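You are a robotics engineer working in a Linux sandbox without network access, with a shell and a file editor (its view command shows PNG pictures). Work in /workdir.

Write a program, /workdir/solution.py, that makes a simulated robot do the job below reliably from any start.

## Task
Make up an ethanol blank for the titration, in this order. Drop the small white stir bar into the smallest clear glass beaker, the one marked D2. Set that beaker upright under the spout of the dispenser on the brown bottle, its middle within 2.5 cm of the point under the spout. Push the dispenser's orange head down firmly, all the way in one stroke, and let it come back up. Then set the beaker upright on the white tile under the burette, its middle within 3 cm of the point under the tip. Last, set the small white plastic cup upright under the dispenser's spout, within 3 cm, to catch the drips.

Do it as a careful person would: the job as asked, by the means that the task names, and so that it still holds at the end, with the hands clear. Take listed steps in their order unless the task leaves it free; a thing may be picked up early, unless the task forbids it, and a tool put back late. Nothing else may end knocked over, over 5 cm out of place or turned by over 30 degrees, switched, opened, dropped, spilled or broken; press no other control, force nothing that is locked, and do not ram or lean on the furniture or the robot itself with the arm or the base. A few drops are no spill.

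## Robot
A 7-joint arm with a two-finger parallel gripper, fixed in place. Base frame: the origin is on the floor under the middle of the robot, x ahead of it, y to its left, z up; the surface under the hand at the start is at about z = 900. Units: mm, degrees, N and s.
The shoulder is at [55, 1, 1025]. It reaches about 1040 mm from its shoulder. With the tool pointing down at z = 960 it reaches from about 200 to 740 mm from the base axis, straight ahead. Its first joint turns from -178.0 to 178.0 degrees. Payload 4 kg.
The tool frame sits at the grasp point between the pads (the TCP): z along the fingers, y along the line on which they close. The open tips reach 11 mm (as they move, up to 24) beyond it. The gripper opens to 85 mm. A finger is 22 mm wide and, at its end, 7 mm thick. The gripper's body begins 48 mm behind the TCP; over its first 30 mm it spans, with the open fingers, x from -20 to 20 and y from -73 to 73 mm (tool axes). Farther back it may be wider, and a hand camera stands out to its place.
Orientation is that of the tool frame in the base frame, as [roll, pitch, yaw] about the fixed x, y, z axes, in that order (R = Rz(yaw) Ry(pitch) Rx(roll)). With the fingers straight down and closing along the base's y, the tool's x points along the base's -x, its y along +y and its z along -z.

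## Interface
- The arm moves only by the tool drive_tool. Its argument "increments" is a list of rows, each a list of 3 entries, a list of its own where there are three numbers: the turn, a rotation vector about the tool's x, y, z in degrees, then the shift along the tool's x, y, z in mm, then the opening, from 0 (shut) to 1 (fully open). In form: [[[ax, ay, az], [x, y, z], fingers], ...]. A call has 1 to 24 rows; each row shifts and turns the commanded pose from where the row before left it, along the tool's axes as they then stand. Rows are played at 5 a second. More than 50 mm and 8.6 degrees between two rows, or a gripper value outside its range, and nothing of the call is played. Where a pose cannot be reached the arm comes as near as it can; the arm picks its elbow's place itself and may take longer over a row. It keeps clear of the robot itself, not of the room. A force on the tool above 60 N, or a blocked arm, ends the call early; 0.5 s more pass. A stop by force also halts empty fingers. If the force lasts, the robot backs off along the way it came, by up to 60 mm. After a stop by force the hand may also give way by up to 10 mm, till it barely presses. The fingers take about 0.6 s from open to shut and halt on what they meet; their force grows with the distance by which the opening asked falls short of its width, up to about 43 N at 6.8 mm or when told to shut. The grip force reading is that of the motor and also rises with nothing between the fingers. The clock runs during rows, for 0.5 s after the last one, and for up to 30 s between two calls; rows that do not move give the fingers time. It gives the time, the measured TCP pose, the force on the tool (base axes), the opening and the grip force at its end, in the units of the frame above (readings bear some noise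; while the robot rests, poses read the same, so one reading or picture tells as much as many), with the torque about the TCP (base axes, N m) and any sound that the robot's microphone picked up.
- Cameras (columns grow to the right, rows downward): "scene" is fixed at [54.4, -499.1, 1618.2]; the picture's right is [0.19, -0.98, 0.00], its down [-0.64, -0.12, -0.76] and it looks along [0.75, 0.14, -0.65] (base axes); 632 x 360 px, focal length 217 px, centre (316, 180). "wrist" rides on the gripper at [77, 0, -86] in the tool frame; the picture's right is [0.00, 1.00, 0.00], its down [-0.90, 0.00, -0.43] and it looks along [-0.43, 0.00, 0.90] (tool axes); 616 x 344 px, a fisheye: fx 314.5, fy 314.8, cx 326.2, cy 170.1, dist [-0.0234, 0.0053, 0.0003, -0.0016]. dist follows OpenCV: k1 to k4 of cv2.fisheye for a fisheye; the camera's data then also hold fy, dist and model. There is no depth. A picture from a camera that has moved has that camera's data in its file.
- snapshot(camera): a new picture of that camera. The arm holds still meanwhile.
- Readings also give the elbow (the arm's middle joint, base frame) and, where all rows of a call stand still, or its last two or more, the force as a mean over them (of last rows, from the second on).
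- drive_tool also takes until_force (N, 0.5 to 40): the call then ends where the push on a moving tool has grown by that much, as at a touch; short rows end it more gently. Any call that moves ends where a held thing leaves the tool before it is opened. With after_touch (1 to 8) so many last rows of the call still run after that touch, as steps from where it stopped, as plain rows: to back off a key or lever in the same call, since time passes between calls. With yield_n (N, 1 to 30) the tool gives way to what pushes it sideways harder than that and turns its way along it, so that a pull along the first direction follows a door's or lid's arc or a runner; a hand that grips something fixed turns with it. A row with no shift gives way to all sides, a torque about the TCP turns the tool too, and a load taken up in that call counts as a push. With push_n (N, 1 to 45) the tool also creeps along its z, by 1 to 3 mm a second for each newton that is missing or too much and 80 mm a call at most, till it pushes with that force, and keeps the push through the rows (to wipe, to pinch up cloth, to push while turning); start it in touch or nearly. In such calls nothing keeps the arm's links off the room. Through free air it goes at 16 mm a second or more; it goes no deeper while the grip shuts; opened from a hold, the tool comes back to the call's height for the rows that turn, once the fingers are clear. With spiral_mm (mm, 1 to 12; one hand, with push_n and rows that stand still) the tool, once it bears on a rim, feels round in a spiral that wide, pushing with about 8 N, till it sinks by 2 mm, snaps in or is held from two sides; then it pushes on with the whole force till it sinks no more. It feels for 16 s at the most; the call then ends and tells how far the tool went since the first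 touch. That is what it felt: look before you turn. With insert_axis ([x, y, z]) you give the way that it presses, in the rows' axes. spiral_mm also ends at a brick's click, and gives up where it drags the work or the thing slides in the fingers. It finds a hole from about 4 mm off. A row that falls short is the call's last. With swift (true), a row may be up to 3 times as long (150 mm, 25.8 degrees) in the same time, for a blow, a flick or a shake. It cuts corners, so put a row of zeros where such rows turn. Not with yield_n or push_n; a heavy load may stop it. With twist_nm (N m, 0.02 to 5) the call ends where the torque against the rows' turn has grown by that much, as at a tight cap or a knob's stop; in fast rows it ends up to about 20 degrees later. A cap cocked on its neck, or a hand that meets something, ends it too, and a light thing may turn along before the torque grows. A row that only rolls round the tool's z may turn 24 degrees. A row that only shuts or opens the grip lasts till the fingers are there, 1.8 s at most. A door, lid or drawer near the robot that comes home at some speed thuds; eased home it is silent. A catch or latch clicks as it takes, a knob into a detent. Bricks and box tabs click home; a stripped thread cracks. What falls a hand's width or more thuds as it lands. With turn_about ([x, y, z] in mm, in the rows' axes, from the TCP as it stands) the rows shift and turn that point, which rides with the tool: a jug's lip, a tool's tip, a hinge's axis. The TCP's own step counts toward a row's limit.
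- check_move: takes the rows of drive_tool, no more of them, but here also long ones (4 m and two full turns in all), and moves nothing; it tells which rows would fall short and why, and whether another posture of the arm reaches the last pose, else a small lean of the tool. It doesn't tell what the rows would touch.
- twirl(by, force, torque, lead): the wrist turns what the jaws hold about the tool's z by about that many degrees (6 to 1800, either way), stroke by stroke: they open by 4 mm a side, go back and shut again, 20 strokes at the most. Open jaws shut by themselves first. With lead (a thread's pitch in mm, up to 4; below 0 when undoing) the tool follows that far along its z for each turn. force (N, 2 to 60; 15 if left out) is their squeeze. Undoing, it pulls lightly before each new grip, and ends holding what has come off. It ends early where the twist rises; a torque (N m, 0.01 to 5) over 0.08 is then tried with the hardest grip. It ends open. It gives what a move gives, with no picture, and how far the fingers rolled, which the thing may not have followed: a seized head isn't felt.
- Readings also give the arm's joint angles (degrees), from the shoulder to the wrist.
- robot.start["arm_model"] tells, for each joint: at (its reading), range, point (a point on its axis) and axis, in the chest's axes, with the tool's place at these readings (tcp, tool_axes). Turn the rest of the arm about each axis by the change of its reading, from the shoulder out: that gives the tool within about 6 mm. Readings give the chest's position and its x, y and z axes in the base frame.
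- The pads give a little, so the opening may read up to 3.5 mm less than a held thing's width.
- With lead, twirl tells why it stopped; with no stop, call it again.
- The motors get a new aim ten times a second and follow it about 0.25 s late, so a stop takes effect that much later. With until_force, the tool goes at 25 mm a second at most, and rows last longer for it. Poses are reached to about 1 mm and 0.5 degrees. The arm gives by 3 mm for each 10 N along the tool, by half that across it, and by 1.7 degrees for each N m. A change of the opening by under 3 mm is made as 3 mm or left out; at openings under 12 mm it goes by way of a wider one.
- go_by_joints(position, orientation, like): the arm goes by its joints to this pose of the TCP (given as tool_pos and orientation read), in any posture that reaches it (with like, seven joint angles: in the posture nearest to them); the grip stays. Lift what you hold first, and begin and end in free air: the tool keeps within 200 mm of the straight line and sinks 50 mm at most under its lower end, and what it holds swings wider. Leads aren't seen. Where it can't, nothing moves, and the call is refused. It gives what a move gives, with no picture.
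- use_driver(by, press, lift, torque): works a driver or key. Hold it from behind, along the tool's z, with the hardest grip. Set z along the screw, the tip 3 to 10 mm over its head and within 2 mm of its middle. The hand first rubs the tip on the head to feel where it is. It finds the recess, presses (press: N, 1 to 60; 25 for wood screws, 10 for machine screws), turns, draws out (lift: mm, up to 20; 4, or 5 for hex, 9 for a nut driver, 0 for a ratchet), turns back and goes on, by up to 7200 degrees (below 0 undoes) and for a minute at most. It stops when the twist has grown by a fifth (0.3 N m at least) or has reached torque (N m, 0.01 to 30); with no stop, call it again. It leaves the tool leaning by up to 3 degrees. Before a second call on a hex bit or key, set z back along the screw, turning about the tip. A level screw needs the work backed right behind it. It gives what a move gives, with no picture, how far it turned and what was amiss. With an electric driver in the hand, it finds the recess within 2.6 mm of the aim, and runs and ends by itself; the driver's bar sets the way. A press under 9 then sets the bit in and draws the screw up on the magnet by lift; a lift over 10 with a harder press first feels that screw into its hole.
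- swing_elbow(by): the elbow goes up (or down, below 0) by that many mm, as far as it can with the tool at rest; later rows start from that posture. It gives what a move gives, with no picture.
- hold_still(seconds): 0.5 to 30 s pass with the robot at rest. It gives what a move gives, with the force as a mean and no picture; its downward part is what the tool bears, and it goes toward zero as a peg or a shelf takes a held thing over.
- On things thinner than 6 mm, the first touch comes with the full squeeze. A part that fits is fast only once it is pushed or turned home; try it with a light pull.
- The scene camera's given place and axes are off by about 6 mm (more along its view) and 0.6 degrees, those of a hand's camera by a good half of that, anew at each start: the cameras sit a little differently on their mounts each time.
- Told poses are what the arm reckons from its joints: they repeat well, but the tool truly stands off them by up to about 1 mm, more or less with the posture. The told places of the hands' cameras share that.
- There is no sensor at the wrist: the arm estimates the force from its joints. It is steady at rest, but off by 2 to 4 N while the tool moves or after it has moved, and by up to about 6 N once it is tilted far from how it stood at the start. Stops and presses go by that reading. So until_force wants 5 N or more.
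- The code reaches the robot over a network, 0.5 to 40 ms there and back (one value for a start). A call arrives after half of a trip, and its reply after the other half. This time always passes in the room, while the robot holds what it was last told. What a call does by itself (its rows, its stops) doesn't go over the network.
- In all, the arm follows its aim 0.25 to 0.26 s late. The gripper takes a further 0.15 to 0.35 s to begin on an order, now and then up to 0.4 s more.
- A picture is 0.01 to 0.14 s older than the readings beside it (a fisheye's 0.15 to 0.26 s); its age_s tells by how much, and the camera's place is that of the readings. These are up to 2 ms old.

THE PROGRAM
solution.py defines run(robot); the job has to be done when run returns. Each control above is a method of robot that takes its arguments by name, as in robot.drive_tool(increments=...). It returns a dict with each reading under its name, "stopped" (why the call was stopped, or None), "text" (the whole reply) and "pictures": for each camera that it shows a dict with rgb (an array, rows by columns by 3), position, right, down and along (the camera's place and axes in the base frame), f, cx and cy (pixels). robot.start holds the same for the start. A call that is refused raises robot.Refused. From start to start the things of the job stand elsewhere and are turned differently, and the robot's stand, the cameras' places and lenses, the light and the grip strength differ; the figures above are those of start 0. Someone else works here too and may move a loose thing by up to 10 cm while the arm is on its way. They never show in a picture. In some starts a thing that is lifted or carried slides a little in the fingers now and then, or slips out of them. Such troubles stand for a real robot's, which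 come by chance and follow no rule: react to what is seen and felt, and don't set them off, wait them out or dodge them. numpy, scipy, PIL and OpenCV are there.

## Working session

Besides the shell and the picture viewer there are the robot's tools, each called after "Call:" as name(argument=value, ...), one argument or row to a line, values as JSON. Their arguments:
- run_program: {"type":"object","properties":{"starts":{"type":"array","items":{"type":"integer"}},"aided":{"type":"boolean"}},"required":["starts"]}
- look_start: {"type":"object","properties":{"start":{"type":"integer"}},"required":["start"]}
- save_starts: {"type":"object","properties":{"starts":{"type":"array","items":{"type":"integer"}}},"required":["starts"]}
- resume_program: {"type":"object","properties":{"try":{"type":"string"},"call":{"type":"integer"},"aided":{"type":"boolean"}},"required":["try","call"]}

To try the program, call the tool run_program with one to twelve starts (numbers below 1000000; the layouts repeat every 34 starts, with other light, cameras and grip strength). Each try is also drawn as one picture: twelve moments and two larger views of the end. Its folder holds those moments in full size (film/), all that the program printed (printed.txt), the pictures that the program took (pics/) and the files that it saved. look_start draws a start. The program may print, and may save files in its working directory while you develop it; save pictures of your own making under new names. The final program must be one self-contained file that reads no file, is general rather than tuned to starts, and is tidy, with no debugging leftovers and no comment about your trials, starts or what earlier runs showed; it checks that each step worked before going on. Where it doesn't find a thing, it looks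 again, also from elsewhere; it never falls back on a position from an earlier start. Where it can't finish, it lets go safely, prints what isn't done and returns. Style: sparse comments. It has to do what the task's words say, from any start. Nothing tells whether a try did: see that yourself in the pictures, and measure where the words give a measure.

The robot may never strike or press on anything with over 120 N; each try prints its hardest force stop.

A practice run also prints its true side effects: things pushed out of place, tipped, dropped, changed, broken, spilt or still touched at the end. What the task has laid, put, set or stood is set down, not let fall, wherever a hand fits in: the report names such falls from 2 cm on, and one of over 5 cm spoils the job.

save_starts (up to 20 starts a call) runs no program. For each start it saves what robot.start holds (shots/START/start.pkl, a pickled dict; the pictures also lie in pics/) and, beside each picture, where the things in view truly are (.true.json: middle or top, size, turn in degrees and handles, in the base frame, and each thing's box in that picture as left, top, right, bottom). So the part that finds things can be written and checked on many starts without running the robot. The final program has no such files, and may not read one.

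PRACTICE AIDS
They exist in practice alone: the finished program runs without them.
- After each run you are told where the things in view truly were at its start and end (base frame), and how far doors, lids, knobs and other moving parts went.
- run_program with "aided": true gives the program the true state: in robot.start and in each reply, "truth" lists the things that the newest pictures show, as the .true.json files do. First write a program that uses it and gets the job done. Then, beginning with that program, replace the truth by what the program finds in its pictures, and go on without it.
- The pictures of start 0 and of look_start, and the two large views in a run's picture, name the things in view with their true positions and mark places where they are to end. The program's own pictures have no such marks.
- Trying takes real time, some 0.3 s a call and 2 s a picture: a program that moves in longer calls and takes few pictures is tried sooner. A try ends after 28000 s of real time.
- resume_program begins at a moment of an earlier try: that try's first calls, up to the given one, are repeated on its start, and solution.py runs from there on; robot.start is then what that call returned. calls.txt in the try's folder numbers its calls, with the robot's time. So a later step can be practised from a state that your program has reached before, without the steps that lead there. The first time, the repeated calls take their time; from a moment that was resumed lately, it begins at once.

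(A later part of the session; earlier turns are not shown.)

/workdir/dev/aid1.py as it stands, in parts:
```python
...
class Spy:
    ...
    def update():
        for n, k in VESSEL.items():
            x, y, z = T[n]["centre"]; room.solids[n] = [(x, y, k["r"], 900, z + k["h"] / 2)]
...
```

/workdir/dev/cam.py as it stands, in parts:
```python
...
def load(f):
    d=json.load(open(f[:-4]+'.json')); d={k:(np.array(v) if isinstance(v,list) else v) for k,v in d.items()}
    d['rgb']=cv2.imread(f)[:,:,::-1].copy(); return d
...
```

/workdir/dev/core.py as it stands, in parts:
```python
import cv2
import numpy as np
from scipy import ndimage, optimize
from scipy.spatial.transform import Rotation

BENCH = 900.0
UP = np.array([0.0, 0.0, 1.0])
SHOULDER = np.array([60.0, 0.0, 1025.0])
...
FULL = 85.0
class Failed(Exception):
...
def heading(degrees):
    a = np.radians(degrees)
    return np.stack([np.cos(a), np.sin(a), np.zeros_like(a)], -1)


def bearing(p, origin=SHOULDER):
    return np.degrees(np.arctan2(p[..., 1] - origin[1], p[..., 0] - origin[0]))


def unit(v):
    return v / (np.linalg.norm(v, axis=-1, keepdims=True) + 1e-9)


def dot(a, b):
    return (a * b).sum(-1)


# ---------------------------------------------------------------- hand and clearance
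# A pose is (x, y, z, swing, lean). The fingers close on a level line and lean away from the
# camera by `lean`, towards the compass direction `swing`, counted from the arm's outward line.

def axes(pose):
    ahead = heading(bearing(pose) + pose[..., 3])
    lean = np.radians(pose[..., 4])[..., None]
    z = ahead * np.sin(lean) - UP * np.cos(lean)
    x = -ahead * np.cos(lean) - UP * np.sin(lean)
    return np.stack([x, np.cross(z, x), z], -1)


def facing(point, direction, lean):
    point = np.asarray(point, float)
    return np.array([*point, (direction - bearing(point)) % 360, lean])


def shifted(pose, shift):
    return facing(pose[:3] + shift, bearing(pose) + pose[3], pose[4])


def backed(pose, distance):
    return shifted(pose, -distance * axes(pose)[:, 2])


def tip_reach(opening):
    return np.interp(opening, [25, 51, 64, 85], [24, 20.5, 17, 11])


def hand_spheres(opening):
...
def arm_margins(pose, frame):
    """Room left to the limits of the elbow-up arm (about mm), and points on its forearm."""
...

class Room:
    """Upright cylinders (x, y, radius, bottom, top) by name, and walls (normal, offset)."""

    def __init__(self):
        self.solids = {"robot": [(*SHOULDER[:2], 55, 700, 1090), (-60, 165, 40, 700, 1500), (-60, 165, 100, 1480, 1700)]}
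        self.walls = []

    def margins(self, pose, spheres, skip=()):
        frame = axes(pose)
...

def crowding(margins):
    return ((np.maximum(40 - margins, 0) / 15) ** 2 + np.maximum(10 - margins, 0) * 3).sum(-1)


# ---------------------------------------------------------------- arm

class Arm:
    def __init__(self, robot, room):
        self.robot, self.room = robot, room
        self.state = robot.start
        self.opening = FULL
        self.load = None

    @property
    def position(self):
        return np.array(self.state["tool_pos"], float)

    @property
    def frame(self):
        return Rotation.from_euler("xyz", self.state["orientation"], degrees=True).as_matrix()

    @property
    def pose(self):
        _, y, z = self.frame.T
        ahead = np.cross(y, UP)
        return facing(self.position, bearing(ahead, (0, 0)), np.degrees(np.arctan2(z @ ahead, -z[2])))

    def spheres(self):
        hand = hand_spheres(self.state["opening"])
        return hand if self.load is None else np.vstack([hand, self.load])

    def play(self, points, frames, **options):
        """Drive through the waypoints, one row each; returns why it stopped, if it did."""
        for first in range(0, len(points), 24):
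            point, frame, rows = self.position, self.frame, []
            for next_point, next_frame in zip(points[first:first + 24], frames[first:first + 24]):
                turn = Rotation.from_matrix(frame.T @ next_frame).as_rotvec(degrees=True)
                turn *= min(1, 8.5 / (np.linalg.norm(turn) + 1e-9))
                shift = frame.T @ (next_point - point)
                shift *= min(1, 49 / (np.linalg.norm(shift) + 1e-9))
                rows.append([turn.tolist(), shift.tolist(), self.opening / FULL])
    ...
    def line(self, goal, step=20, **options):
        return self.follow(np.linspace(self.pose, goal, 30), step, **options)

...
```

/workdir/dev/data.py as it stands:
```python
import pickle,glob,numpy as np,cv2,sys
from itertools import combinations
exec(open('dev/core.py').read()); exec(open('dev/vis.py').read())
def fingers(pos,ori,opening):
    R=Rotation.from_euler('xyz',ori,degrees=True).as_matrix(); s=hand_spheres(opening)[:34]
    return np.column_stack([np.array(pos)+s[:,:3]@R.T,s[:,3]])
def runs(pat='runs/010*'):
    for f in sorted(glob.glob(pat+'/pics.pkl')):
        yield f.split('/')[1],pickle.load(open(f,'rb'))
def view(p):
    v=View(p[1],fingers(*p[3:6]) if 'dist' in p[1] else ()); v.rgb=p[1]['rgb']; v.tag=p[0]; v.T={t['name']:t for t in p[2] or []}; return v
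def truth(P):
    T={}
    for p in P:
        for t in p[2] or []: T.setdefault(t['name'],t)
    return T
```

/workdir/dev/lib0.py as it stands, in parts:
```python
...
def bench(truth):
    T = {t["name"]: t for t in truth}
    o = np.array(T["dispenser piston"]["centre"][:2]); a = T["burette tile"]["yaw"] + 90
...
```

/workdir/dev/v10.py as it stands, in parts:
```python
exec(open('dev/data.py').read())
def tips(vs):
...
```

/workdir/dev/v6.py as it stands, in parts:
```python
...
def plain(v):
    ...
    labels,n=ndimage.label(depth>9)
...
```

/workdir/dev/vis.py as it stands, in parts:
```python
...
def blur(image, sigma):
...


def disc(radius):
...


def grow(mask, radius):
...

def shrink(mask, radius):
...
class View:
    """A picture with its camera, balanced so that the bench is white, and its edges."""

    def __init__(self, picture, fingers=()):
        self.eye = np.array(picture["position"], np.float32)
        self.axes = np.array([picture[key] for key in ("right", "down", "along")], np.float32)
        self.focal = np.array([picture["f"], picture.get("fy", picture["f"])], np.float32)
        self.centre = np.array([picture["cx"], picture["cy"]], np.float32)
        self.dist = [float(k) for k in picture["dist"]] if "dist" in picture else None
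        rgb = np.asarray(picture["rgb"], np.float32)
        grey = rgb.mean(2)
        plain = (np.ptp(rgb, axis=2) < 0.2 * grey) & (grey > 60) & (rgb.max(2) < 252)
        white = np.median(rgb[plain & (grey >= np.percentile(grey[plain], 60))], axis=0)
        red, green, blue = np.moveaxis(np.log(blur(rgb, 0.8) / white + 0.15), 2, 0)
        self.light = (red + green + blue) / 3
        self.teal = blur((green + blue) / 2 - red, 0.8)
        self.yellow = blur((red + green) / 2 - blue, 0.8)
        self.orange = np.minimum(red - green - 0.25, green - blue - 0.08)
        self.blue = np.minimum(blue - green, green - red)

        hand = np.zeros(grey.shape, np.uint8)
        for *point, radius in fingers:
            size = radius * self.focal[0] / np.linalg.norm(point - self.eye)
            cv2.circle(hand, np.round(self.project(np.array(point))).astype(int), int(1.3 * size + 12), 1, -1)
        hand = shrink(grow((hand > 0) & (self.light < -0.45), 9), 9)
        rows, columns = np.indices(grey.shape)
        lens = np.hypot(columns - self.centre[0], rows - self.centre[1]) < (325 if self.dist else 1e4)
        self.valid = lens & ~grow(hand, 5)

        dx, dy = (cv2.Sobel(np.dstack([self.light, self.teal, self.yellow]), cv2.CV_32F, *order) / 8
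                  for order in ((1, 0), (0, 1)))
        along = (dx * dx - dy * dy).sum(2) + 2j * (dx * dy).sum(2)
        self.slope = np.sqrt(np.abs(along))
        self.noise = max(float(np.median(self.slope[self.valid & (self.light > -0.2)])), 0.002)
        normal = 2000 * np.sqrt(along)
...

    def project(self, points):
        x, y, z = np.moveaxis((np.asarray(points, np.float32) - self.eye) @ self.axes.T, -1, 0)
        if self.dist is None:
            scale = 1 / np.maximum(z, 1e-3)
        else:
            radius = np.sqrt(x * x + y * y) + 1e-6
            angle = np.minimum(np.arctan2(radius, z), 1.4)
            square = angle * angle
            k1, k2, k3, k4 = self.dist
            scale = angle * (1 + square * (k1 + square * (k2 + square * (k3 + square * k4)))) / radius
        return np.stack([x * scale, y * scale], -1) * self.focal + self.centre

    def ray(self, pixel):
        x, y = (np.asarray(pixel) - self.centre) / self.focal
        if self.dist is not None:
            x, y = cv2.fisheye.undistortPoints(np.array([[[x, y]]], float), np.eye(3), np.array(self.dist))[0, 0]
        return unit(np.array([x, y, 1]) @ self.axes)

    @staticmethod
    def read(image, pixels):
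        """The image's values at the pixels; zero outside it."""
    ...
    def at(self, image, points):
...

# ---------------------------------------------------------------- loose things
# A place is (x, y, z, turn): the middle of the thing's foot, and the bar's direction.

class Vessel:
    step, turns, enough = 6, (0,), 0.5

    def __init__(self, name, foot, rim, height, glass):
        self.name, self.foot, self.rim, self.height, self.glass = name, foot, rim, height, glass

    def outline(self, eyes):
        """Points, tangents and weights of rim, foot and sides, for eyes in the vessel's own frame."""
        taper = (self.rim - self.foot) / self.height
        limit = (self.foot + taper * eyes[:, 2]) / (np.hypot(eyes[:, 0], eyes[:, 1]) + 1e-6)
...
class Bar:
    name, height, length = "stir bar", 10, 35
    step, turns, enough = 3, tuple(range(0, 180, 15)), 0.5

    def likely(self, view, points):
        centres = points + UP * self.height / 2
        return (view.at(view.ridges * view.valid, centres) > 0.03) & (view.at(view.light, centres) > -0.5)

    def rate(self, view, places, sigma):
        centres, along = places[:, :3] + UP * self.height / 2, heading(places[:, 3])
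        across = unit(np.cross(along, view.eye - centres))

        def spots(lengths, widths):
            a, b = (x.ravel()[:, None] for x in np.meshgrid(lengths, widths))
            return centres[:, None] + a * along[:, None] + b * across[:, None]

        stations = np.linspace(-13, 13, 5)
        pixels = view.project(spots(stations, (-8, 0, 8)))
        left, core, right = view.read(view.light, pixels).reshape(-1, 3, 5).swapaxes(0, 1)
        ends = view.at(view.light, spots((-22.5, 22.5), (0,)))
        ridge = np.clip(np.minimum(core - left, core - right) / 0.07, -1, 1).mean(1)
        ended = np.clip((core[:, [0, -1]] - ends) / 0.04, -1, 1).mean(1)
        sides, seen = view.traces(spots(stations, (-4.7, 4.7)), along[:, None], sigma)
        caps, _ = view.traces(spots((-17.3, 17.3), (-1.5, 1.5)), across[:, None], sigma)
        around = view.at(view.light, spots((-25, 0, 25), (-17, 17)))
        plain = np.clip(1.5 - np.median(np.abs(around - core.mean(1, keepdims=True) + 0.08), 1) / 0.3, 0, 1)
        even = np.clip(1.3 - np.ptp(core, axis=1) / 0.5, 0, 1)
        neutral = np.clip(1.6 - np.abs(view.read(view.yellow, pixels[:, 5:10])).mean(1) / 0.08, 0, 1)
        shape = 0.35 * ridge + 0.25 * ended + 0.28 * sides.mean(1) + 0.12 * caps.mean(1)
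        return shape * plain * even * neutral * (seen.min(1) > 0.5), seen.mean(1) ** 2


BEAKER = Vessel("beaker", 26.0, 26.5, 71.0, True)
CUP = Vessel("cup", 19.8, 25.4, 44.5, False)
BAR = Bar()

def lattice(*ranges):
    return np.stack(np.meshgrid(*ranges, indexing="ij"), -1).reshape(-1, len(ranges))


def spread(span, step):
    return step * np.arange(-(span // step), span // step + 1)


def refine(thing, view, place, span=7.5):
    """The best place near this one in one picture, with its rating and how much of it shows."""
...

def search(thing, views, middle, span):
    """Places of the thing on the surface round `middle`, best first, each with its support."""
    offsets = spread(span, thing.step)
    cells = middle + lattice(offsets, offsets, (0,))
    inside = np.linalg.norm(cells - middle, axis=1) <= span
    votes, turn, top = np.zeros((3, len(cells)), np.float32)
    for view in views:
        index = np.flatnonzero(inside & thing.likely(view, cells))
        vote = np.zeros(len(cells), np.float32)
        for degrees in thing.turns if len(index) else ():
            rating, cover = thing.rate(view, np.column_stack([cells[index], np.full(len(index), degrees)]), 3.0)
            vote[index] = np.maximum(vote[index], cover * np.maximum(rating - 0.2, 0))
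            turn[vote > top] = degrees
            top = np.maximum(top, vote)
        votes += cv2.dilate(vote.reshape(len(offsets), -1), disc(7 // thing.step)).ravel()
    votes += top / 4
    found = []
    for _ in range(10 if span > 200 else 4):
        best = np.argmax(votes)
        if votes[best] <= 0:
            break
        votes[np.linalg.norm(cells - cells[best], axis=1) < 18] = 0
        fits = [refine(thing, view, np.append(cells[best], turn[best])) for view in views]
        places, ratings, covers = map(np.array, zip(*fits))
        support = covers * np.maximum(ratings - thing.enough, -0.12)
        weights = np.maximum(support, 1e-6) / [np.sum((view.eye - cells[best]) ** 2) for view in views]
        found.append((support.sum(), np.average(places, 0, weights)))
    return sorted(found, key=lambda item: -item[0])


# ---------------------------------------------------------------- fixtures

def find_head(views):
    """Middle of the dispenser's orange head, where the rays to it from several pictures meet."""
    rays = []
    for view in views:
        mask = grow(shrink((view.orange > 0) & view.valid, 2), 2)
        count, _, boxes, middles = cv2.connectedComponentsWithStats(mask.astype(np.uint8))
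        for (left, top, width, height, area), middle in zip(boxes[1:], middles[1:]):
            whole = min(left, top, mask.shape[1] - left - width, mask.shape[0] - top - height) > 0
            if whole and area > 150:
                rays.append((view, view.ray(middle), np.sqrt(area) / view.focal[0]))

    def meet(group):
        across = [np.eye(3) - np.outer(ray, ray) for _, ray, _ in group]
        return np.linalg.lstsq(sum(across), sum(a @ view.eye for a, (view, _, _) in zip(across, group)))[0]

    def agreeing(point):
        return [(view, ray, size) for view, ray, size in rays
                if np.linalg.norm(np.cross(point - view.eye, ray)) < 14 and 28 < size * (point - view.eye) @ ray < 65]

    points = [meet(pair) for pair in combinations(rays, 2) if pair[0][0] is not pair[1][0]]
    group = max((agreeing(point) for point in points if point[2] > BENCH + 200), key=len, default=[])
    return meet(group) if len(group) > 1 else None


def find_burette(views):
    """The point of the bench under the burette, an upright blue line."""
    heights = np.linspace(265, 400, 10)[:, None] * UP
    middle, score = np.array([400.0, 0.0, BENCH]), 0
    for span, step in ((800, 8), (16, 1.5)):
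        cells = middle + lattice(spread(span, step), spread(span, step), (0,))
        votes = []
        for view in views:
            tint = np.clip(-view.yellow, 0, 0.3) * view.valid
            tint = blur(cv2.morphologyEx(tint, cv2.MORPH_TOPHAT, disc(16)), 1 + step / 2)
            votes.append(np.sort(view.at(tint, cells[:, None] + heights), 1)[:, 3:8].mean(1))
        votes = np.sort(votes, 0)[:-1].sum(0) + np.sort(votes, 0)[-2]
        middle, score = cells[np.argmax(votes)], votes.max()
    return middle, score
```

```bash
cd /workdir; python3 - <<'E'
s=open('dev/vis.py').read()
s=s.replace('''

# ---------------------------------------------------------------- loose things''','''

def mounting_error(views, position, frame):
    """How far the hand camera stands off its told place, judged by the open pads' corners."""
    view = views[-1]
    dark = shrink(grow(np.percentile([v.light for v in views], 70, axis=0) < -0.55, 1), 1)
    corners = position + np.array([[(-11, y, 7.8), (11, y, 7.8)] for y in (-43.2, 43.2)]) @ frame.T
    seen = []
    for (column, row), inner in zip(view.project(corners[:, 1]).astype(int), (np.max, np.min)):
        rows, columns = np.nonzero(dark[row - 35:row + 75, column - 45:column + 45])
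        if not len(rows):
            return np.zeros(3)
        seen.append((inner(columns) + column - 45, rows.min() + row - 35))

    def misfit(error):
        pixels = view.project(corners - error @ view.axes)
        return np.append(np.column_stack([pixels[:, 0, 0], pixels[:, 1, 1]]) - seen, error / 4)

    slopes = np.column_stack([(misfit(step) - misfit(-step)) / 2 for step in np.eye(3)])
    error = np.linalg.lstsq(slopes, -misfit(np.zeros(3)))[0]
    return error if np.linalg.norm(error) < 12 else np.zeros(3)


# ---------------------------------------------------------------- loose things''')
open('dev/vis.py','w').write(s)
s=open('dev/data.py').read()
s+='''
def survey(P,fix=True):
    ps=[p for p in P if p[0] in('arc','far','strip')]; vs=[view(p) for p in ps]; p=ps[-1]
    e=mounting_error(vs,np.array(p[3]),Rotation.from_euler('xyz',p[4],degrees=True).as_matrix())*fix
    for v in vs: v.eye=(v.eye+e@v.axes).astype(np.float32)
    return vs,e
'''
open('dev/data.py','w').write(s)
E
cat > dev/v8.py <<'E'
exec(open('dev/data.py').read())
for name,P in runs('runs/011*'):
    T=truth(P); vs,e=survey(P); far=[v for v in vs if v.tag=='far']
    h=find_head(vs); b,s=find_burette(far)
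    print(name[9:],e.round(1),'head',None if h is None else (h-T['dispenser piston']['centre']).round(),'burette',(b-T['burette tile']['top']).round()[:2],'%.2f'%s,end='')
    for n,V in(('beaker',BEAKER),('sample cup',CUP),('stir bar',BAR)):
        c=np.array([*T[n]['centre'][:2],900,T[n]['yaw']]); f=[refine(V,v,c) for v in vs if v.tag=='arc']
        print(' |',[int(np.linalg.norm(p[:2]-c[:2])) for p,r,cv in f if r>0.55 and cv>0.6],end='')
    print()
E
time python3 dev/v8.py
```

```text
102 [ 2.2 -2.5  2.3] head [-1.  1.  1.] burette [-0.  0.] 0.56 | [7, 4, 4, 2, 1, 1] | [4, 3, 1] | [1, 1]
103 [-1.2 -2.2 -6.7] head [-0.  4.  2.] burette [2. 2.] 0.63 | [4, 6, 7, 8] | [4, 5] | [2, 3, 5, 6]
104 [-0.  -1.9 -3.2] head [ 1.  2. -1.] burette [2. 2.] 0.61 | [3, 2] | [2, 2] | [1, 2, 1, 3, 4]
105 [ 1.6 -1.1 -2.7] head [ 1. -1. -1.] burette [0. 0.] 0.60 | [3, 1, 2] | [3, 3] | [4, 3, 2, 1, 3, 2]
106 [-4.3 -3.4  2.9] head [0. 2. 0.] burette [-0.  2.] 0.63 | [1, 1, 2, 4, 2] | [1, 2, 2] | [2, 2]
107 [ 3.3 -0.8 -2.2] head [ -71.   36. -116.] burette [ 2. -2.] 0.74 | [4, 4, 4, 4, 4, 4] | [3, 2, 2, 1] | [4, 3, 3, 4, 3]
108 [-0.3 -4.6  0.6] head [ 0.  5. -3.] burette [2. 3.] 0.56 | [4, 5, 5] | [1, 2] | [5, 5, 5]
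109 [ 1.1 -4.9  9. ] head [-1.  0. -3.] burette [-0.  0.] 0.61 | [0, 4] | [0, 1] | [2, 4, 5, 8]
110 [-0.4  4.5 -1.7] head [ 1.  1. -0.] burette [1. 0.] 0.61 | [3, 2, 4, 4] | [0, 0, 0, 2] | [1, 1, 2, 3, 3]
111 [-1.  -1.4  0.2] head [ 2. -0. -1.] burette [0. 0.] 0.58 | [4, 2, 1, 2, 0] | [1, 1] | [2, 0, 1, 1, 3]
112 [-0.1 -4.  -4.4] head [0. 2. 0.] burette [0. 2.] 0.57 | [1, 2, 2, 3, 3, 3] | [2, 1] | [1, 2, 2, 3, 3, 4, 7]
113 [-1.   0.6  3.2] head [-1.  0.  1.] burette [0. 2.] 0.44 | [3, 3] | [1] | [0, 2]
real	0m17.037s
user	0m17.218s
sys	0m0.295s
```

```bash
cd /workdir; cat > dev/v11.py <<'E'
exec(open('dev/data.py').read())
ims=[]
prof=np.array([(25,-66),(60,-62),(95,-62),(118,-72),(131,-88),(135,-110),(135,-137)],float)
for s in (107,109,104):
    name,P=next(runs(f'runs/011_start{s}')); T=truth(P); vs,e=survey(P)
    h=np.array(T['dispenser piston']['centre']); d=unit(np.array(T['dispenser filling spot']['top'])*[1,1,0]-h*[1,1,0]); row=[]
    for v in vs:
        if s==107:
            m=grow(shrink((v.orange>0)&v.valid,2),2); n,_,st,mid=cv2.connectedComponentsWithStats(m.astype(np.uint8))
            print(v.tag,[(mid[k].astype(int).tolist(),int(st[k,4]),np.median(v.rgb[_==k],0).astype(int).tolist()) for k in range(1,n) if st[k,4]>150])
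        u=v.project(h+70*d-80*UP)
        if 60<u[0]<556 and 10<u[1]<300:
            im=cv2.resize(cv2.getRectSubPix(v.rgb,(160,160),tuple(map(float,u))),None,fx=2.5,fy=2.5,interpolation=cv2.INTER_CUBIC)
            for q in v.project(h+prof[:,:1]*d+prof[:,1:]*UP): cv2.circle(im,np.round((q-u+80)*2.5).astype(int),2,(255,0,0),-1)
            row.append(im)
    ims.append(np.hstack(([np.zeros((400,400,3),np.uint8)]*4+row)[-4:]))
cv2.imwrite('dev/m.png',np.vstack(ims)[:,:,::-1])
E
python3 dev/v11.py
```

```text
arc []
arc []
arc []
arc [([572, 19], 530, [70, 42, 32])]
arc []
arc []
arc [([33, 55], 230, [62, 37, 28]), ([28, 73], 195, [63, 35, 25]), ([15, 101], 219, [57, 27, 17])]
far [([36, 237], 599, [69, 41, 32]), ([21, 259], 394, [61, 32, 21])]
far [([116, 88], 883, [197, 91, 42]), ([156, 170], 1847, [66, 40, 31])]
far [([327, 46], 1059, [184, 84, 38]), ([336, 142], 1572, [65, 39, 30])]
far [([538, 90], 875, [214, 98, 47]), ([481, 165], 687, [70, 42, 34]), ([510, 184], 694, [77, 47, 37])]
far [([606, 239], 300, [68, 41, 33])]
far []
```

View /workdir/dev/m.png

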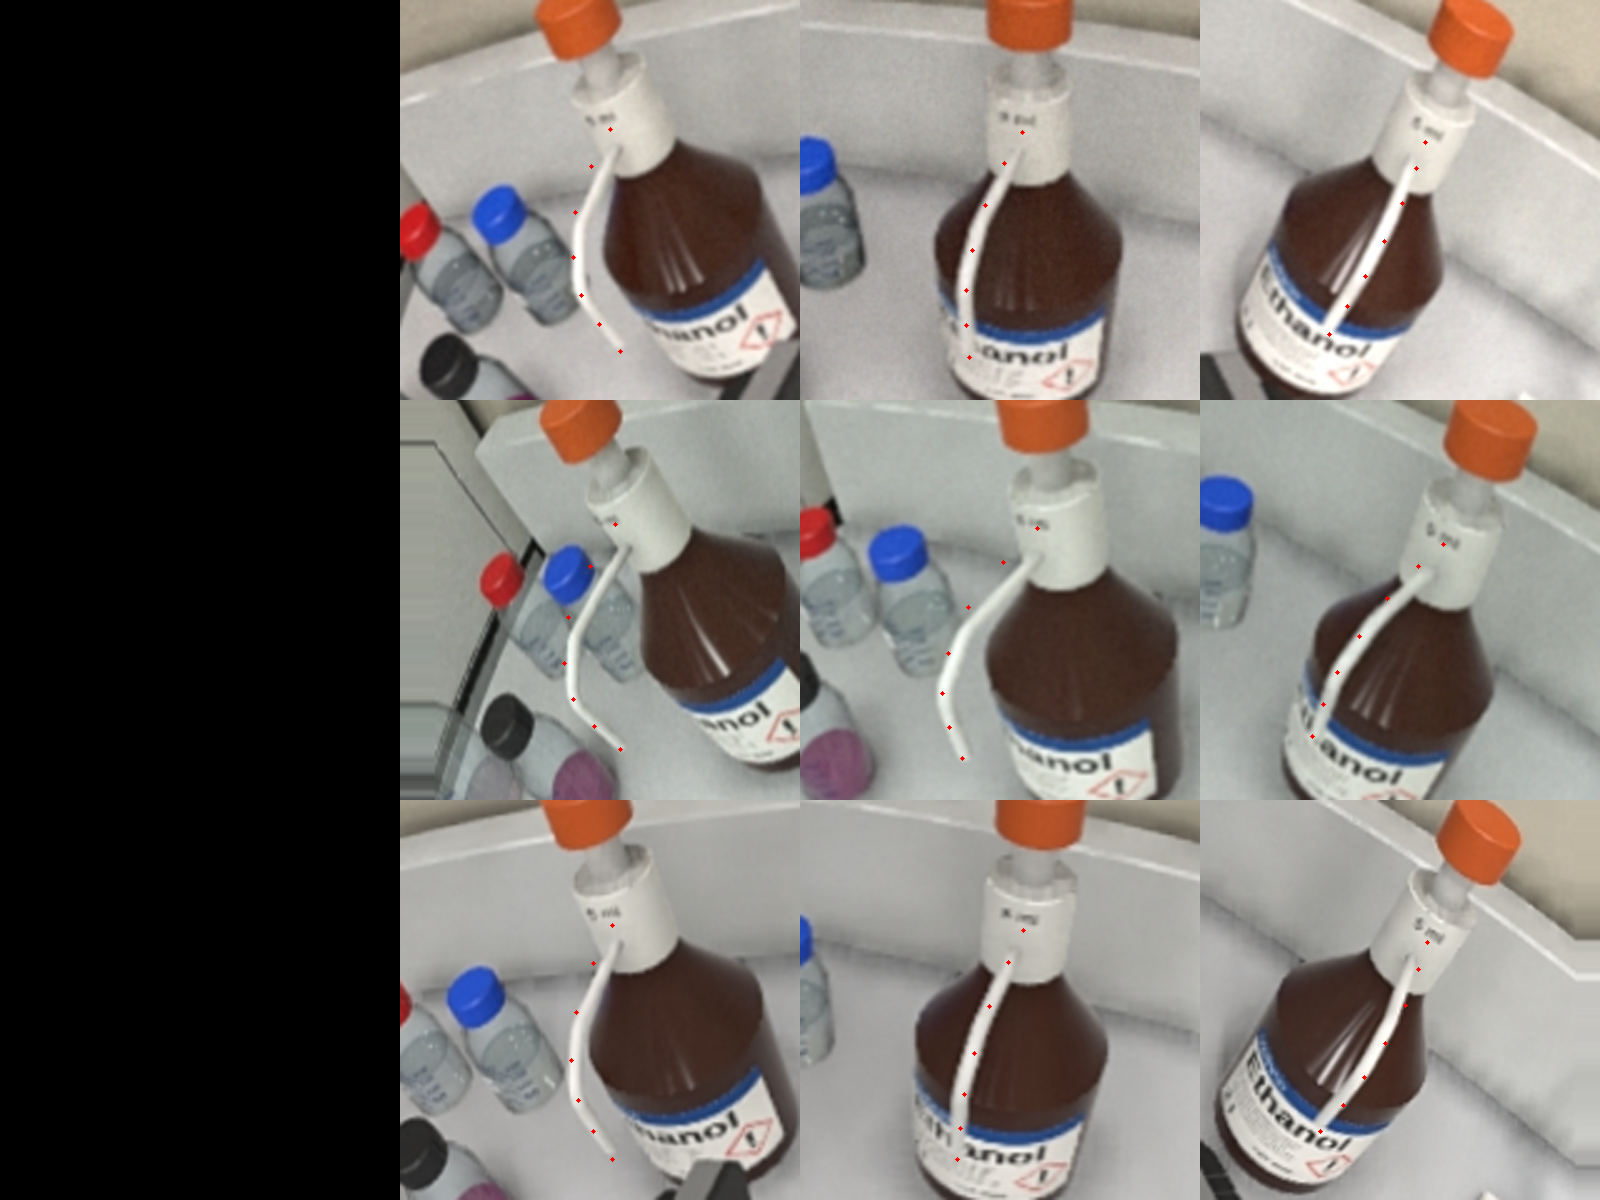

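```bash
cd /workdir; sed -i 's/self.orange = np.minimum(red - green - 0.25, green - blue - 0.08)/self.orange = (red - green > 0.3) \& (green - blue > 0.12) \& (red > -0.45)/; /self.blue = /d; s/(view.orange > 0) & view.valid/view.orange \& view.valid/' dev/vis.py; cat > dev/v12.py <<'E'
exec(open('dev/data.py').read())
rs=np.arange(20,160,1.);zs=np.arange(-160,-40,1.); G=lattice(rs,zs); acc=0;n=0
for name,P in runs('runs/011*'):
    T=truth(P); vs,e=survey(P)
    h=np.array(T['dispenser piston']['centre']); d=unit(np.array(T['dispenser filling spot']['top'])*[1,1,0]-h*[1,1,0])
    print((find_head(vs)-h).round(),end='')
    for v in vs:
        if v.tag!='far': continue
        pts=h+G[:,:1]*d+G[:,1:]*UP
        r=cv2.morphologyEx(v.light,cv2.MORPH_TOPHAT,disc(7))
        acc=acc+np.clip(v.at(r*v.valid,pts),0,0.15); n=n+v.at(v.valid,pts)
A=(acc/n).reshape(len(rs),-1)
print()
print([(int(rs[i]),int(zs[60+blur(A,1.5)[i,60:].argmax()])) for i in range(5,112,8)])
print([(int(rs[90+blur(A,1.5)[90:,j].argmax()]),int(zs[j]),round(float(blur(A,1.5)[90:,j].max()),2)) for j in range(5,85,7)])
E
python3 dev/v12.py
```

```text
[-1.  1.  1.][-0.  4.  2.][ 1.  2. -1.][ 1. -1. -1.][0. 2. 0.][ 3.  0. -0.][ 0.  5. -3.][-1.  0. -3.][ 1.  1. -1.][ 2. -0. -1.][-0.  2.  0.][-1.  0.  1.]
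[(25, -50), (33, -44), (41, -78), (49, -77), (57, -77), (65, -75), (73, -74), (81, -73), (89, -71), (97, -71), (105, -70), (113, -74), (121, -78), (129, -83)]
[(110, -155, 0.07), (115, -148, 0.08), (129, -141, 0.09), (132, -134, 0.12), (133, -127, 0.13), (134, -120, 0.13), (134, -113, 0.13), (133, -106, 0.14), (133, -99, 0.14), (132, -92, 0.14), (129, -85, 0.15), (121, -78, 0.15)]
```

```bash
cd /workdir; python3 - <<'E'
s=open('dev/vis.py').read()
i=s.index('def find_burette')
s=s[:i]+'''def find_spout(views, head):
    """The point of the bench under the spout, a white tube that arcs out from below the head."""
    knots = np.array([(40, -78), (100, -70), (120, -77), (131, -88), (135, -105), (135, -133)], float)
    curve = np.column_stack([np.interp(np.linspace(0, 1, 24), (0, 0.45, 0.6, 0.7, 0.8, 1), k) for k in knots.T])
    shapes = lattice(np.arange(0, 360, 1.0), np.arange(0.8, 1.21, 0.02), (-6, -3, 0, 3, 6))
    out = heading(shapes[:, 0]) * shapes[:, 1:2]
    points = head + out[:, None] * curve[:, :1] + UP * (curve[:, 1] + shapes[:, 2:])[..., None]
    tangents = unit(np.gradient(points, axis=1))
    scores = []
    for view in views:
        if view.at(view.valid, head - 80 * UP) > 0.5:
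            aside = 7 * unit(np.cross(tangents, points - view.eye))
            core, left, right = (view.at(view.light, points + side * aside) for side in (0, -1, 1))
            ridge = np.clip((core - np.maximum(left, right)) / 0.12, 0, 1) * (core > -0.3)
            scores.append((ridge * view.at(view.valid, points)).mean(1))
    if len(scores) < 2:
        return None
    score = np.sort(scores, 0)[-3:].mean(0) - 0.3 * np.abs(shapes[:, 1] - 1)
    best = np.argmax(score)
    print("spout score", score[best], shapes[best])
    return np.append(head[:2] + out[best, :2] * curve[-1, 0], BENCH) if score[best] > 0.35 else None


def find_burette(views):
    """The point of the bench under the burette, an upright blue line."""
    heights = np.linspace(265, 400, 10)[:, None] * UP
    tints = [cv2.morphologyEx(np.clip(-view.yellow, 0, 0.3) * view.valid, cv2.MORPH_TOPHAT, disc(16))
             for view in views]
    middle = np.array([400.0, 0.0, BENCH])
    for span, step in ((800, 8), (16, 1)):
        cells = middle + lattice(spread(span, step), spread(span, step), (0,))
        votes = np.sort([np.sort(view.at(blur(tint, 1 + step / 2), cells[:, None] + heights), 1)[:, 3:8].mean(1)
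                         for view, tint in zip(views, tints)], 0)
        best = np.argmax(votes[:-1].sum(0) + votes[-2])
        middle = cells[best]
    return middle if votes[-2, best] > 0.07 else None


class Ground:
    """What stands on the bench, as heights left over where no picture shows plain surface behind."""
    CELL, CORNER, SHAPE = 5, np.array([-500.0, -950.0]), (300, 380)

    def __init__(self, views):
        self.cells = self.CORNER + self.CELL * np.stack(np.indices(self.SHAPE), -1)
        masks = [view.plain().astype(np.float32) for view in views]

        def free(points, height):
            points = np.column_stack([points, np.full(len(points), BENCH + height)])
            return np.max([view.at(mask, points) for view, mask in zip(views, masks)], 0) > 0.5

        labels, _ = ndimage.label(free(self.cells.reshape(-1, 2), 0).reshape(self.SHAPE))
        near = np.linalg.norm(self.cells - SHOULDER[:2], axis=-1) < 600
        self.bare = labels == np.argmax(np.bincount(labels[near & (labels > 0)]))
        self.bench = self.hull(self.bare)
        self.heights = np.zeros(self.SHAPE)
        blocked = shrink(self.bench, 2) & (labels == 0)
        for height in range(10, 310, 10):
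            self.heights[blocked] = height
            blocked[blocked] = ~free(self.cells[blocked], height)
            if not blocked.any():
                break

    def hull(self, mask):
        corners = cv2.convexHull(cv2.findNonZero(mask.astype(np.uint8)))
        return cv2.fillConvexPoly(np.zeros(self.SHAPE, np.uint8), corners, 1) > 0

    def near(self, point, radius):
        return np.linalg.norm(self.cells - point[:2], axis=-1) < radius
'''
s=s.replace('''    def project(self, points):''','''    def plain(self):
        """Wide, even, colourless areas: bare bench, or a wall behind."""
        rough = (self.slope > max(4.5 * self.noise, 0.014)) | (self.light < -0.6) | ~self.valid
        rough |= (np.abs(self.teal) > 0.09) | (np.abs(self.yellow) > 0.09)
        rough |= np.linalg.norm(self.edges[1.2], axis=2) > 0.45
        depth = cv2.distanceTransform((~rough).astype(np.uint8), cv2.DIST_L2, 3)
        labels, _ = ndimage.label(depth > 10)
        return grow(np.isin(labels, np.unique(labels[depth > 24])), 9) & ~rough

    def project(self, points):''')
open('dev/vis.py','w').write(s)
E
cat > dev/v13.py <<'E'
exec(open('dev/data.py').read())
import time
ims=[]
for name,P in runs('runs/011*'):
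    T=truth(P); vs,e=survey(P); far=[v for v in vs if v.tag=='far']
    t=time.time(); h=find_head(vs); s=find_spout(far,h); t1=time.time(); g=Ground(vs)
    print(name,(s-T['dispenser filling spot']['top']).round()[:2],'%.1f %.1f'%(t1-t,time.time()-t1),[(n[:5],g.heights[g.near(np.array(T[n]['centre']),12)].max()) for n in('conical flask','measuring cylinder','beaker')])
    im=cv2.applyColorMap((g.heights/300*255).astype(np.uint8),cv2.COLORMAP_JET); im[g.heights==0]=200; im[g.bare]=255; im[~g.bench]=90
    im=cv2.resize(im,None,fx=1.4,fy=1.4,interpolation=cv2.INTER_NEAREST)
    for n,r in(('conical flask',42),('measuring cylinder',34),('beaker',27),('sample cup',25),('dispenser piston',64)):
        c=((np.array(T[n]['centre'][:2])-g.CORNER)/5+0.5)*1.4; cv2.circle(im,(int(c[1]),int(c[0])),int(r*0.28),(0,0,0),1)
    ims.append(im[::-1,::-1][:330,40:460])
cv2.imwrite('dev/m.png',np.vstack([np.hstack(ims[i:i+4]) for i in(0,4,8)]))
E
python3 dev/v13.py
```

```text
spout score 0.9645571532249452 [135.     0.98  -3.  ]
011_start102 [ 0. -1.] 0.8 0.2 [('conic', np.float64(210.0)), ('measu', np.float64(290.0)), ('beake', np.float64(120.0))]
spout score 0.7747483253479003 [181.   1.   3.]
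011_start103 [0. 1.] 0.6 0.2 [('conic', np.float64(300.0)), ('measu', np.float64(260.0)), ('beake', np.float64(120.0))]
spout score 0.9679539027214051 [180.     0.98   0.  ]
011_start104 [4. 2.] 0.7 0.2 [('conic', np.float64(250.0)), ('measu', np.float64(300.0)), ('beake', np.float64(210.0))]
spout score 0.9271228556632997 [134.     0.96   0.  ]
011_start105 [ 7. -4.] 0.5 0.2 [('conic', np.float64(260.0)), ('measu', np.float64(240.0)), ('beake', np.float64(160.0))]
spout score 0.840535623073578 [135.     0.98   0.  ]
011_start106 [2. 0.] 0.8 0.2 [('conic', np.float64(210.0)), ('measu', np.float64(300.0)), ('beake', np.float64(110.0))]
spout score 0.955410939693451 [135.     0.98   0.  ]
011_start107 [ 5. -2.] 0.6 0.2 [('conic', np.float64(230.0)), ('measu', np.float64(260.0)), ('beake', np.float64(130.0))]
spout score 0.9082369804382323 [136.   1.   3.]
011_start108 [-2.  2.] 0.7 0.2 [('conic', np.float64(300.0)), ('measu', np.float64(280.0)), ('beake', np.float64(300.0))]
spout score 0.995946705341339 [181.   1.   3.]
011_start109 [-1. -2.] 0.5 0.2 [('conic', np.float64(260.0)), ('measu', np.float64(220.0)), ('beake', np.float64(200.0))]
spout score 0.8633935871124269 [135.     0.98   0.  ]
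011_start110 [ 3. -1.] 0.6 0.2 [('conic', np.float64(300.0)), ('measu', np.float64(260.0)), ('beake', np.float64(130.0))]
spout score 0.8532744050025939 [136.   1.   0.]
011_start111 [-1. -1.] 0.6 0.2 [('conic', np.float64(260.0)), ('measu', np.float64(260.0)), ('beake', np.float64(110.0))]
spout score 0.8668232803344728 [135.     0.96   3.  ]
011_start112 [ 3. -2.] 0.7 0.2 [('conic', np.float64(300.0)), ('measu', np.float64(280.0)), ('beake', np.float64(110.0))]
spout score 0.749035161972046 [180.     0.98   3.  ]
011_start113 [2. 0.] 0.7 0.2 [('conic', np.float64(300.0)), ('measu', np.float64(240.0)), ('beake', np.float64(180.0))]
```

View /workdir/dev/m.png

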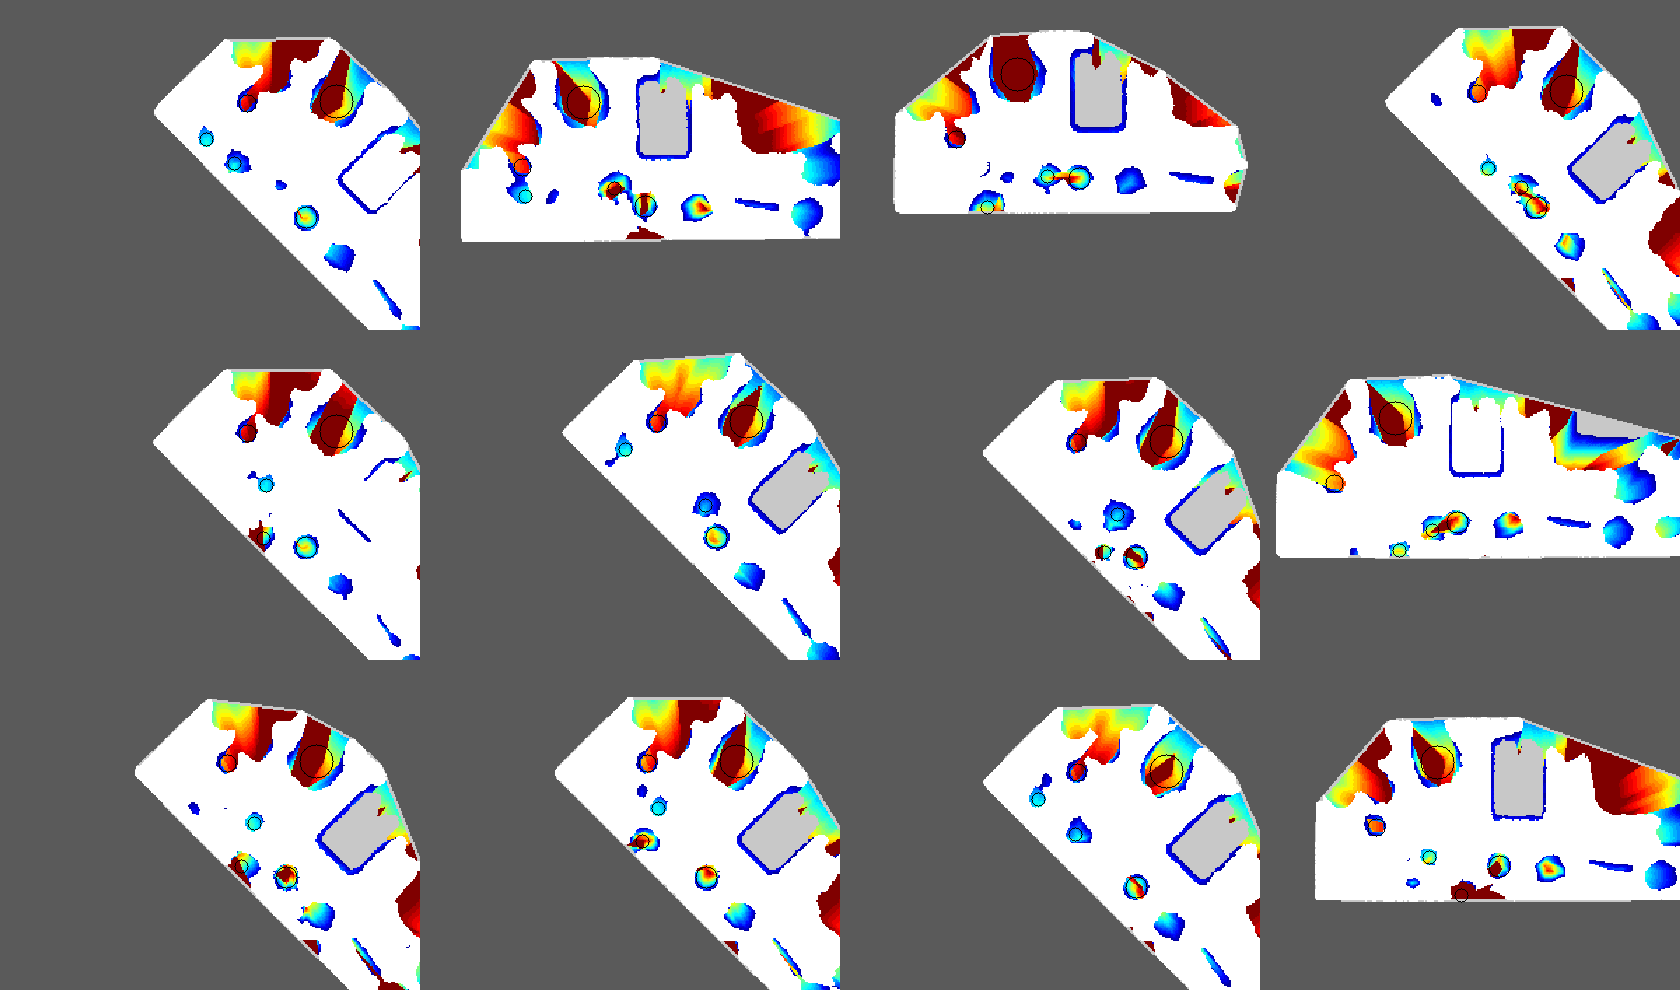

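```bash
cd /workdir; mkdir -p src; cp dev/core.py dev/core_old.py; python3 - <<'E'
s=open('dev/core.py').read()
head=s[:s.index('class Room:')]
head=head.replace('''import cv2
import numpy as np
from scipy import ndimage, optimize
''','''"""Makes up an ethanol blank: stir bar into the beaker, one stroke of ethanol, beaker to the tile, cup to the spout."""
import copy
from itertools import combinations, product

import cv2
import numpy as np
from scipy import ndimage
''').replace("BENCH = 900.0\n","BENCH, TILE = 900.0, 12.0\n")
head=head.replace('''def dot(a, b):
    return (a * b).sum(-1)
''','''def dot(a, b):
    return (a * b).sum(-1)


def apart(a, b):
    return np.linalg.norm(np.asarray(a)[..., :2] - np.asarray(b)[..., :2], axis=-1)


def lattice(*ranges):
    return np.stack(np.meshgrid(*ranges, indexing="ij"), -1).reshape(-1, len(ranges))


def spread(span, step):
    return step * np.arange(-(span // step), span // step + 1)
''')
body='''def crowding(margins):
    return ((np.maximum(40 - margins, 0) / 15) ** 2 + np.maximum(10 - margins, 0) * 3).sum(-1)


def column_gaps(centres, radii, columns):
    """Least gap between the spheres and upright cylinders (x, y, radius, bottom, top)."""
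    gaps = []
    for x, y, radius, bottom, top in np.array(columns, np.float32):
        out = np.sqrt((centres[..., 0] - x) ** 2 + (centres[..., 1] - y) ** 2) - radius
        over = np.maximum(bottom - centres[..., 2], centres[..., 2] - top)
        outside = np.sqrt(np.maximum(out, 0) ** 2 + np.maximum(over, 0) ** 2)
        gaps.append((outside + np.minimum(np.maximum(out, over), 0) - radii).min(-1))
    return np.min(gaps, 0)


class Room:
    """What the arm has to keep clear of."""
    BODY = [(*SHOULDER[:2], 55, 700, 1090), (-60, 165, 40, 700, 1500), (-60, 165, 100, 1480, 1700)]
    OWN = 10  # so many margins, the first, concern the robot alone

    def __init__(self):
        self.solids = {}
        self.ground = None

    def margins(self, pose, spheres, skip=None, laden=False):
        frame = axes(pose)
        limits, forearm = arm_margins(pose, frame)
        centres = pose[..., None, :3] + np.swapaxes(frame @ spheres[:, :3].T, -1, -2)
        centres = np.concatenate([centres, forearm], -2).astype(np.float32)
        radii = np.concatenate([spheres[:, 3], [52] * 3]).astype(np.float32)
        gaps = [column_gaps(centres[..., :-1, :], radii[:-1], self.BODY),
                column_gaps(centres[..., -1:, :], radii[-1:], self.BODY) + 60]
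        gaps += [column_gaps(centres, radii, columns) for name, columns in self.solids.items() if name != skip]
        gaps.append((self.ground.gap(centres) - radii).min(-1) if self.ground else np.full_like(gaps[0], 99))
        if laden:
            gaps.append(self.ground.inset(pose) + 20)
        return np.concatenate([limits, np.stack(gaps, -1)], -1)

    def judge(self, poses, spheres, skip=None):
        """How cramped these poses are, and their least gap to the things in the room."""
        margins = self.margins(np.array(poses), spheres, skip).min(0)
        return crowding(margins), margins[self.OWN:].min()

    def route(self, start, goal, spheres, skip=None, laden=False, level=False):
        """A short, roomy path of poses, and how much nearer than is safe it comes to anything."""
        rng = np.random.default_rng(0)
        weight = np.array([1, 1, 1, 2.0, 3.0])
        scatter = np.array([90, 90, 0, 50, 0] if level else [90, 90, 80, 40, 15], float)
        ends = self.margins(np.array([start, goal]), spheres, skip, laden).min(0)

        def paths(vias, steps):
            knots = np.concatenate([np.broadcast_to(start, (len(vias), 1, 5)), vias,
                                    np.broadcast_to(goal, (len(vias), 1, 5))], 1)
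            knots[..., 2] = np.maximum(knots[..., 2], min(start[2], goal[2]))
            knots[..., 3] = np.clip(knots[..., 3], 0, 360)
            s = np.linspace(0, 1, steps, endpoint=False)[:, None]
            legs = knots[:, :-1, None] * (1 - s) + knots[:, 1:, None] * s
            return np.concatenate([legs.reshape(len(vias), -1, 5), knots[:, -1:]], 1)

        def costs(path):
            lengths = np.linalg.norm(np.diff(path, axis=1) * weight, axis=-1)
            rate = 1 + crowding(self.margins((path[:, 1:] + path[:, :-1]) / 2, spheres, skip, laden))
            return (lengths * rate).sum(1) + (lengths ** 2).sum(1) / 60

        def lack(path, wanted):
            return np.maximum(np.minimum(wanted, ends - 3) - self.margins(path, spheres, skip, laden).min(0), 0)

        straight = start + (goal - start) * np.array([[0.25], [0.5], [0.75]])
        best = paths(straight[None], 30)[0]
        for boldness, wanted in ((1.0, 35), (1.5, 15), (2.0, 15), (1.2, 8), (2.5, 8)):
            if not lack(best, wanted).any():
                break
            mean, sway, elite = straight, np.tile(scatter * boldness, (3, 1)), straight[None]
            for _ in range(14):
                noise = rng.normal(size=(90, 3, 5)) * 0.75 + rng.normal(size=(90, 1, 5)) * 0.65
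                vias = np.concatenate([elite, mean + sway * noise])
                elite = vias[np.argsort(costs(paths(vias, 8)))[:10]]
                mean, sway = elite.mean(0), 0.7 * elite.std(0) + 0.3 * sway
            best = min(paths(elite[:1], 30)[0], best, key=lambda path: round(lack(path, 15).sum()))
        return best, lack(best, 2)[self.OWN:].max()


# ---------------------------------------------------------------- arm

class Arm:
    def __init__(self, robot):
        self.robot = robot
        self.state = robot.start
        self.opening = FULL

    @property
    def position(self):
        return np.array(self.state["tool_pos"], float)

    @property
    def frame(self):
        return Rotation.from_euler("xyz", self.state["orientation"], degrees=True).as_matrix()

    @property
    def pose(self):
        _, y, z = self.frame.T
        ahead = np.cross(y, UP)
        return facing(self.position, bearing(ahead, (0, 0)), np.degrees(np.arctan2(z @ ahead, -z[2])))

    @property
    def width(self):
        return self.state["opening"]

    def unfold(self):
        """Bring the arm into the elbow-up posture that all planning assumes."""
        for home in np.array([(340.0, 0, 1200), (380, 0, 1230), (320, -60, 1200), (360, 60, 1250)]):
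            count = int(np.linalg.norm(home - self.position) / 30) + 1
            self.play(np.linspace(self.position, home, count + 1)[1:], [self.frame] * count)
            self.state = self.robot.swing_elbow(by=300)
            try:
                self.state = self.robot.go_by_joints(position=home.tolist(), orientation=[180, 0, 0],
                                                     like=[0, -3, 0, 82, 0, 102, 0])
                return
            except self.robot.Refused:
                continue
        raise Failed("the arm does not get into its working posture")

    def play(self, points, frames, **options):
        """One call, with a row for each waypoint; returns why it was stopped, if it was."""
        point, frame, rows = self.position, self.frame, []
        for next_point, next_frame in zip(points, frames):
            turn = Rotation.from_matrix(frame.T @ next_frame).as_rotvec(degrees=True)
            turn *= min(1, 8.5 / (np.linalg.norm(turn) + 1e-9))
            shift = frame.T @ (next_point - point)
            shift *= min(1, 49 / (np.linalg.norm(shift) + 1e-9))
            rows.append([turn.tolist(), shift.tolist(), self.opening / FULL])
            point, frame = point + frame @ shift, frame @ Rotation.from_rotvec(turn, degrees=True).as_matrix()
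        self.state = self.robot.drive_tool(increments=rows, **options)
        return self.state["stopped"]

    def follow(self, path, step, rows=10, watch=None, **options):
        """Follow the poses, some rows at a time; returns what kept it from the end, if anything."""
        frames = axes(path)
        turns = np.degrees(Rotation.from_matrix(np.swapaxes(frames[:-1], 1, 2) @ frames[1:]).magnitude())
        shifts = np.linalg.norm(np.diff(path[:, :3], axis=0), axis=1)
        effort = np.cumsum(np.append(0, np.maximum(shifts / step, turns / min(7.5, 2 + step / 5)) + 1e-6))
        marks = np.linspace(0, effort[-1], int(np.ceil(effort[-1])) + 1)[1:]
        poses = np.column_stack([np.interp(marks, effort, column) for column in path.T])
        for leg in np.array_split(poses, -(-len(poses) // rows)):
            for retry in (False, True):
                stopped = self.play(leg[:, :3], axes(leg), **options)
                if stopped:
                    return stopped
                turn = np.degrees(Rotation.from_matrix(self.frame.T @ axes(leg[-1])).magnitude())
                short = np.linalg.norm(self.position - leg[-1, :3]) > 7 or turn > 5
                elbow = arm_margins(self.pose, self.frame)[1][-1]
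                if short or self.state["elbow"][2] < elbow[2] - 25:
                    self.state = self.robot.swing_elbow(by=300)
                if not short:
                    break
                if retry:
                    return "out of reach"
                leg = leg[np.argmin(np.linalg.norm(leg - self.pose, axis=1)):]
            trouble = watch and watch()
            if trouble:
                return trouble
        return None

    def line(self, goal, step=20, **options):
        return self.follow(np.linspace(self.pose, goal, 30), step, **options)

    def grip(self, opening):
        self.opening = float(opening)
        self.state = self.robot.drive_tool(increments=[[[0, 0, 0], [0, 0, 0], self.opening / FULL]])
        return self.width

    def picture(self):
        self.state = self.robot.hold_still(seconds=0.5)
        return self.robot.snapshot(camera="wrist")["pictures"]["wrist"]
'''
open('src/a_core.py','w').write(head+body)

v=open('dev/vis.py').read()
v=v.replace('''def lattice(*ranges):
    return np.stack(np.meshgrid(*ranges, indexing="ij"), -1).reshape(-1, len(ranges))


def spread(span, step):
    return step * np.arange(-(span // step), span // step + 1)


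''','')
v=v.replace('''    print("spout score", score[best], shapes[best])\n''','').replace("- 0.3 * np.abs(shapes[:, 1] - 1)","- 1.0 * np.abs(shapes[:, 1] - 1)").replace("- 1.0 * np.abs","- np.abs").replace("score[best] > 0.35","score[best] > 0.45")
v=v.replace('''np.array(picture["dist"]''','''np.array(picture["dist"]''')
v=v.replace('''[float(k) for k in picture["dist"]] if "dist" in picture else None''','''[float(k) for k in picture["dist"]]''')
v=v.replace('''< (325 if self.dist else 1e4)''','''< 1.03 * self.focal[0]''')
v=v.replace('''        if self.dist is None:
            scale = 1 / np.maximum(z, 1e-3)
        else:
            radius = np.sqrt(x * x + y * y) + 1e-6
            angle = np.minimum(np.arctan2(radius, z), 1.4)
            square = angle * angle
            k1, k2, k3, k4 = self.dist
            scale = angle * (1 + square * (k1 + square * (k2 + square * (k3 + square * k4)))) / radius
''','''        radius = np.sqrt(x * x + y * y) + 1e-6
        angle = np.minimum(np.arctan2(radius, z), 1.4)
        square = angle * angle
        k1, k2, k3, k4 = self.dist
        scale = angle * (1 + square * (k1 + square * (k2 + square * (k3 + square * k4)))) / radius
''')
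v=v.replace('''        x, y = (np.asarray(pixel) - self.centre) / self.focal
        if self.dist is not None:
            x, y = cv2.fisheye.undistortPoints(np.array([[[x, y]]], float), np.eye(3), np.array(self.dist))[0, 0]
        return unit(np.array([x, y, 1]) @ self.axes)
''','''        bent = np.array([[(pixel - self.centre) / self.focal]], float)
        return unit(np.append(cv2.fisheye.undistortPoints(bent, np.eye(3), np.array(self.dist)), 1) @ self.axes)

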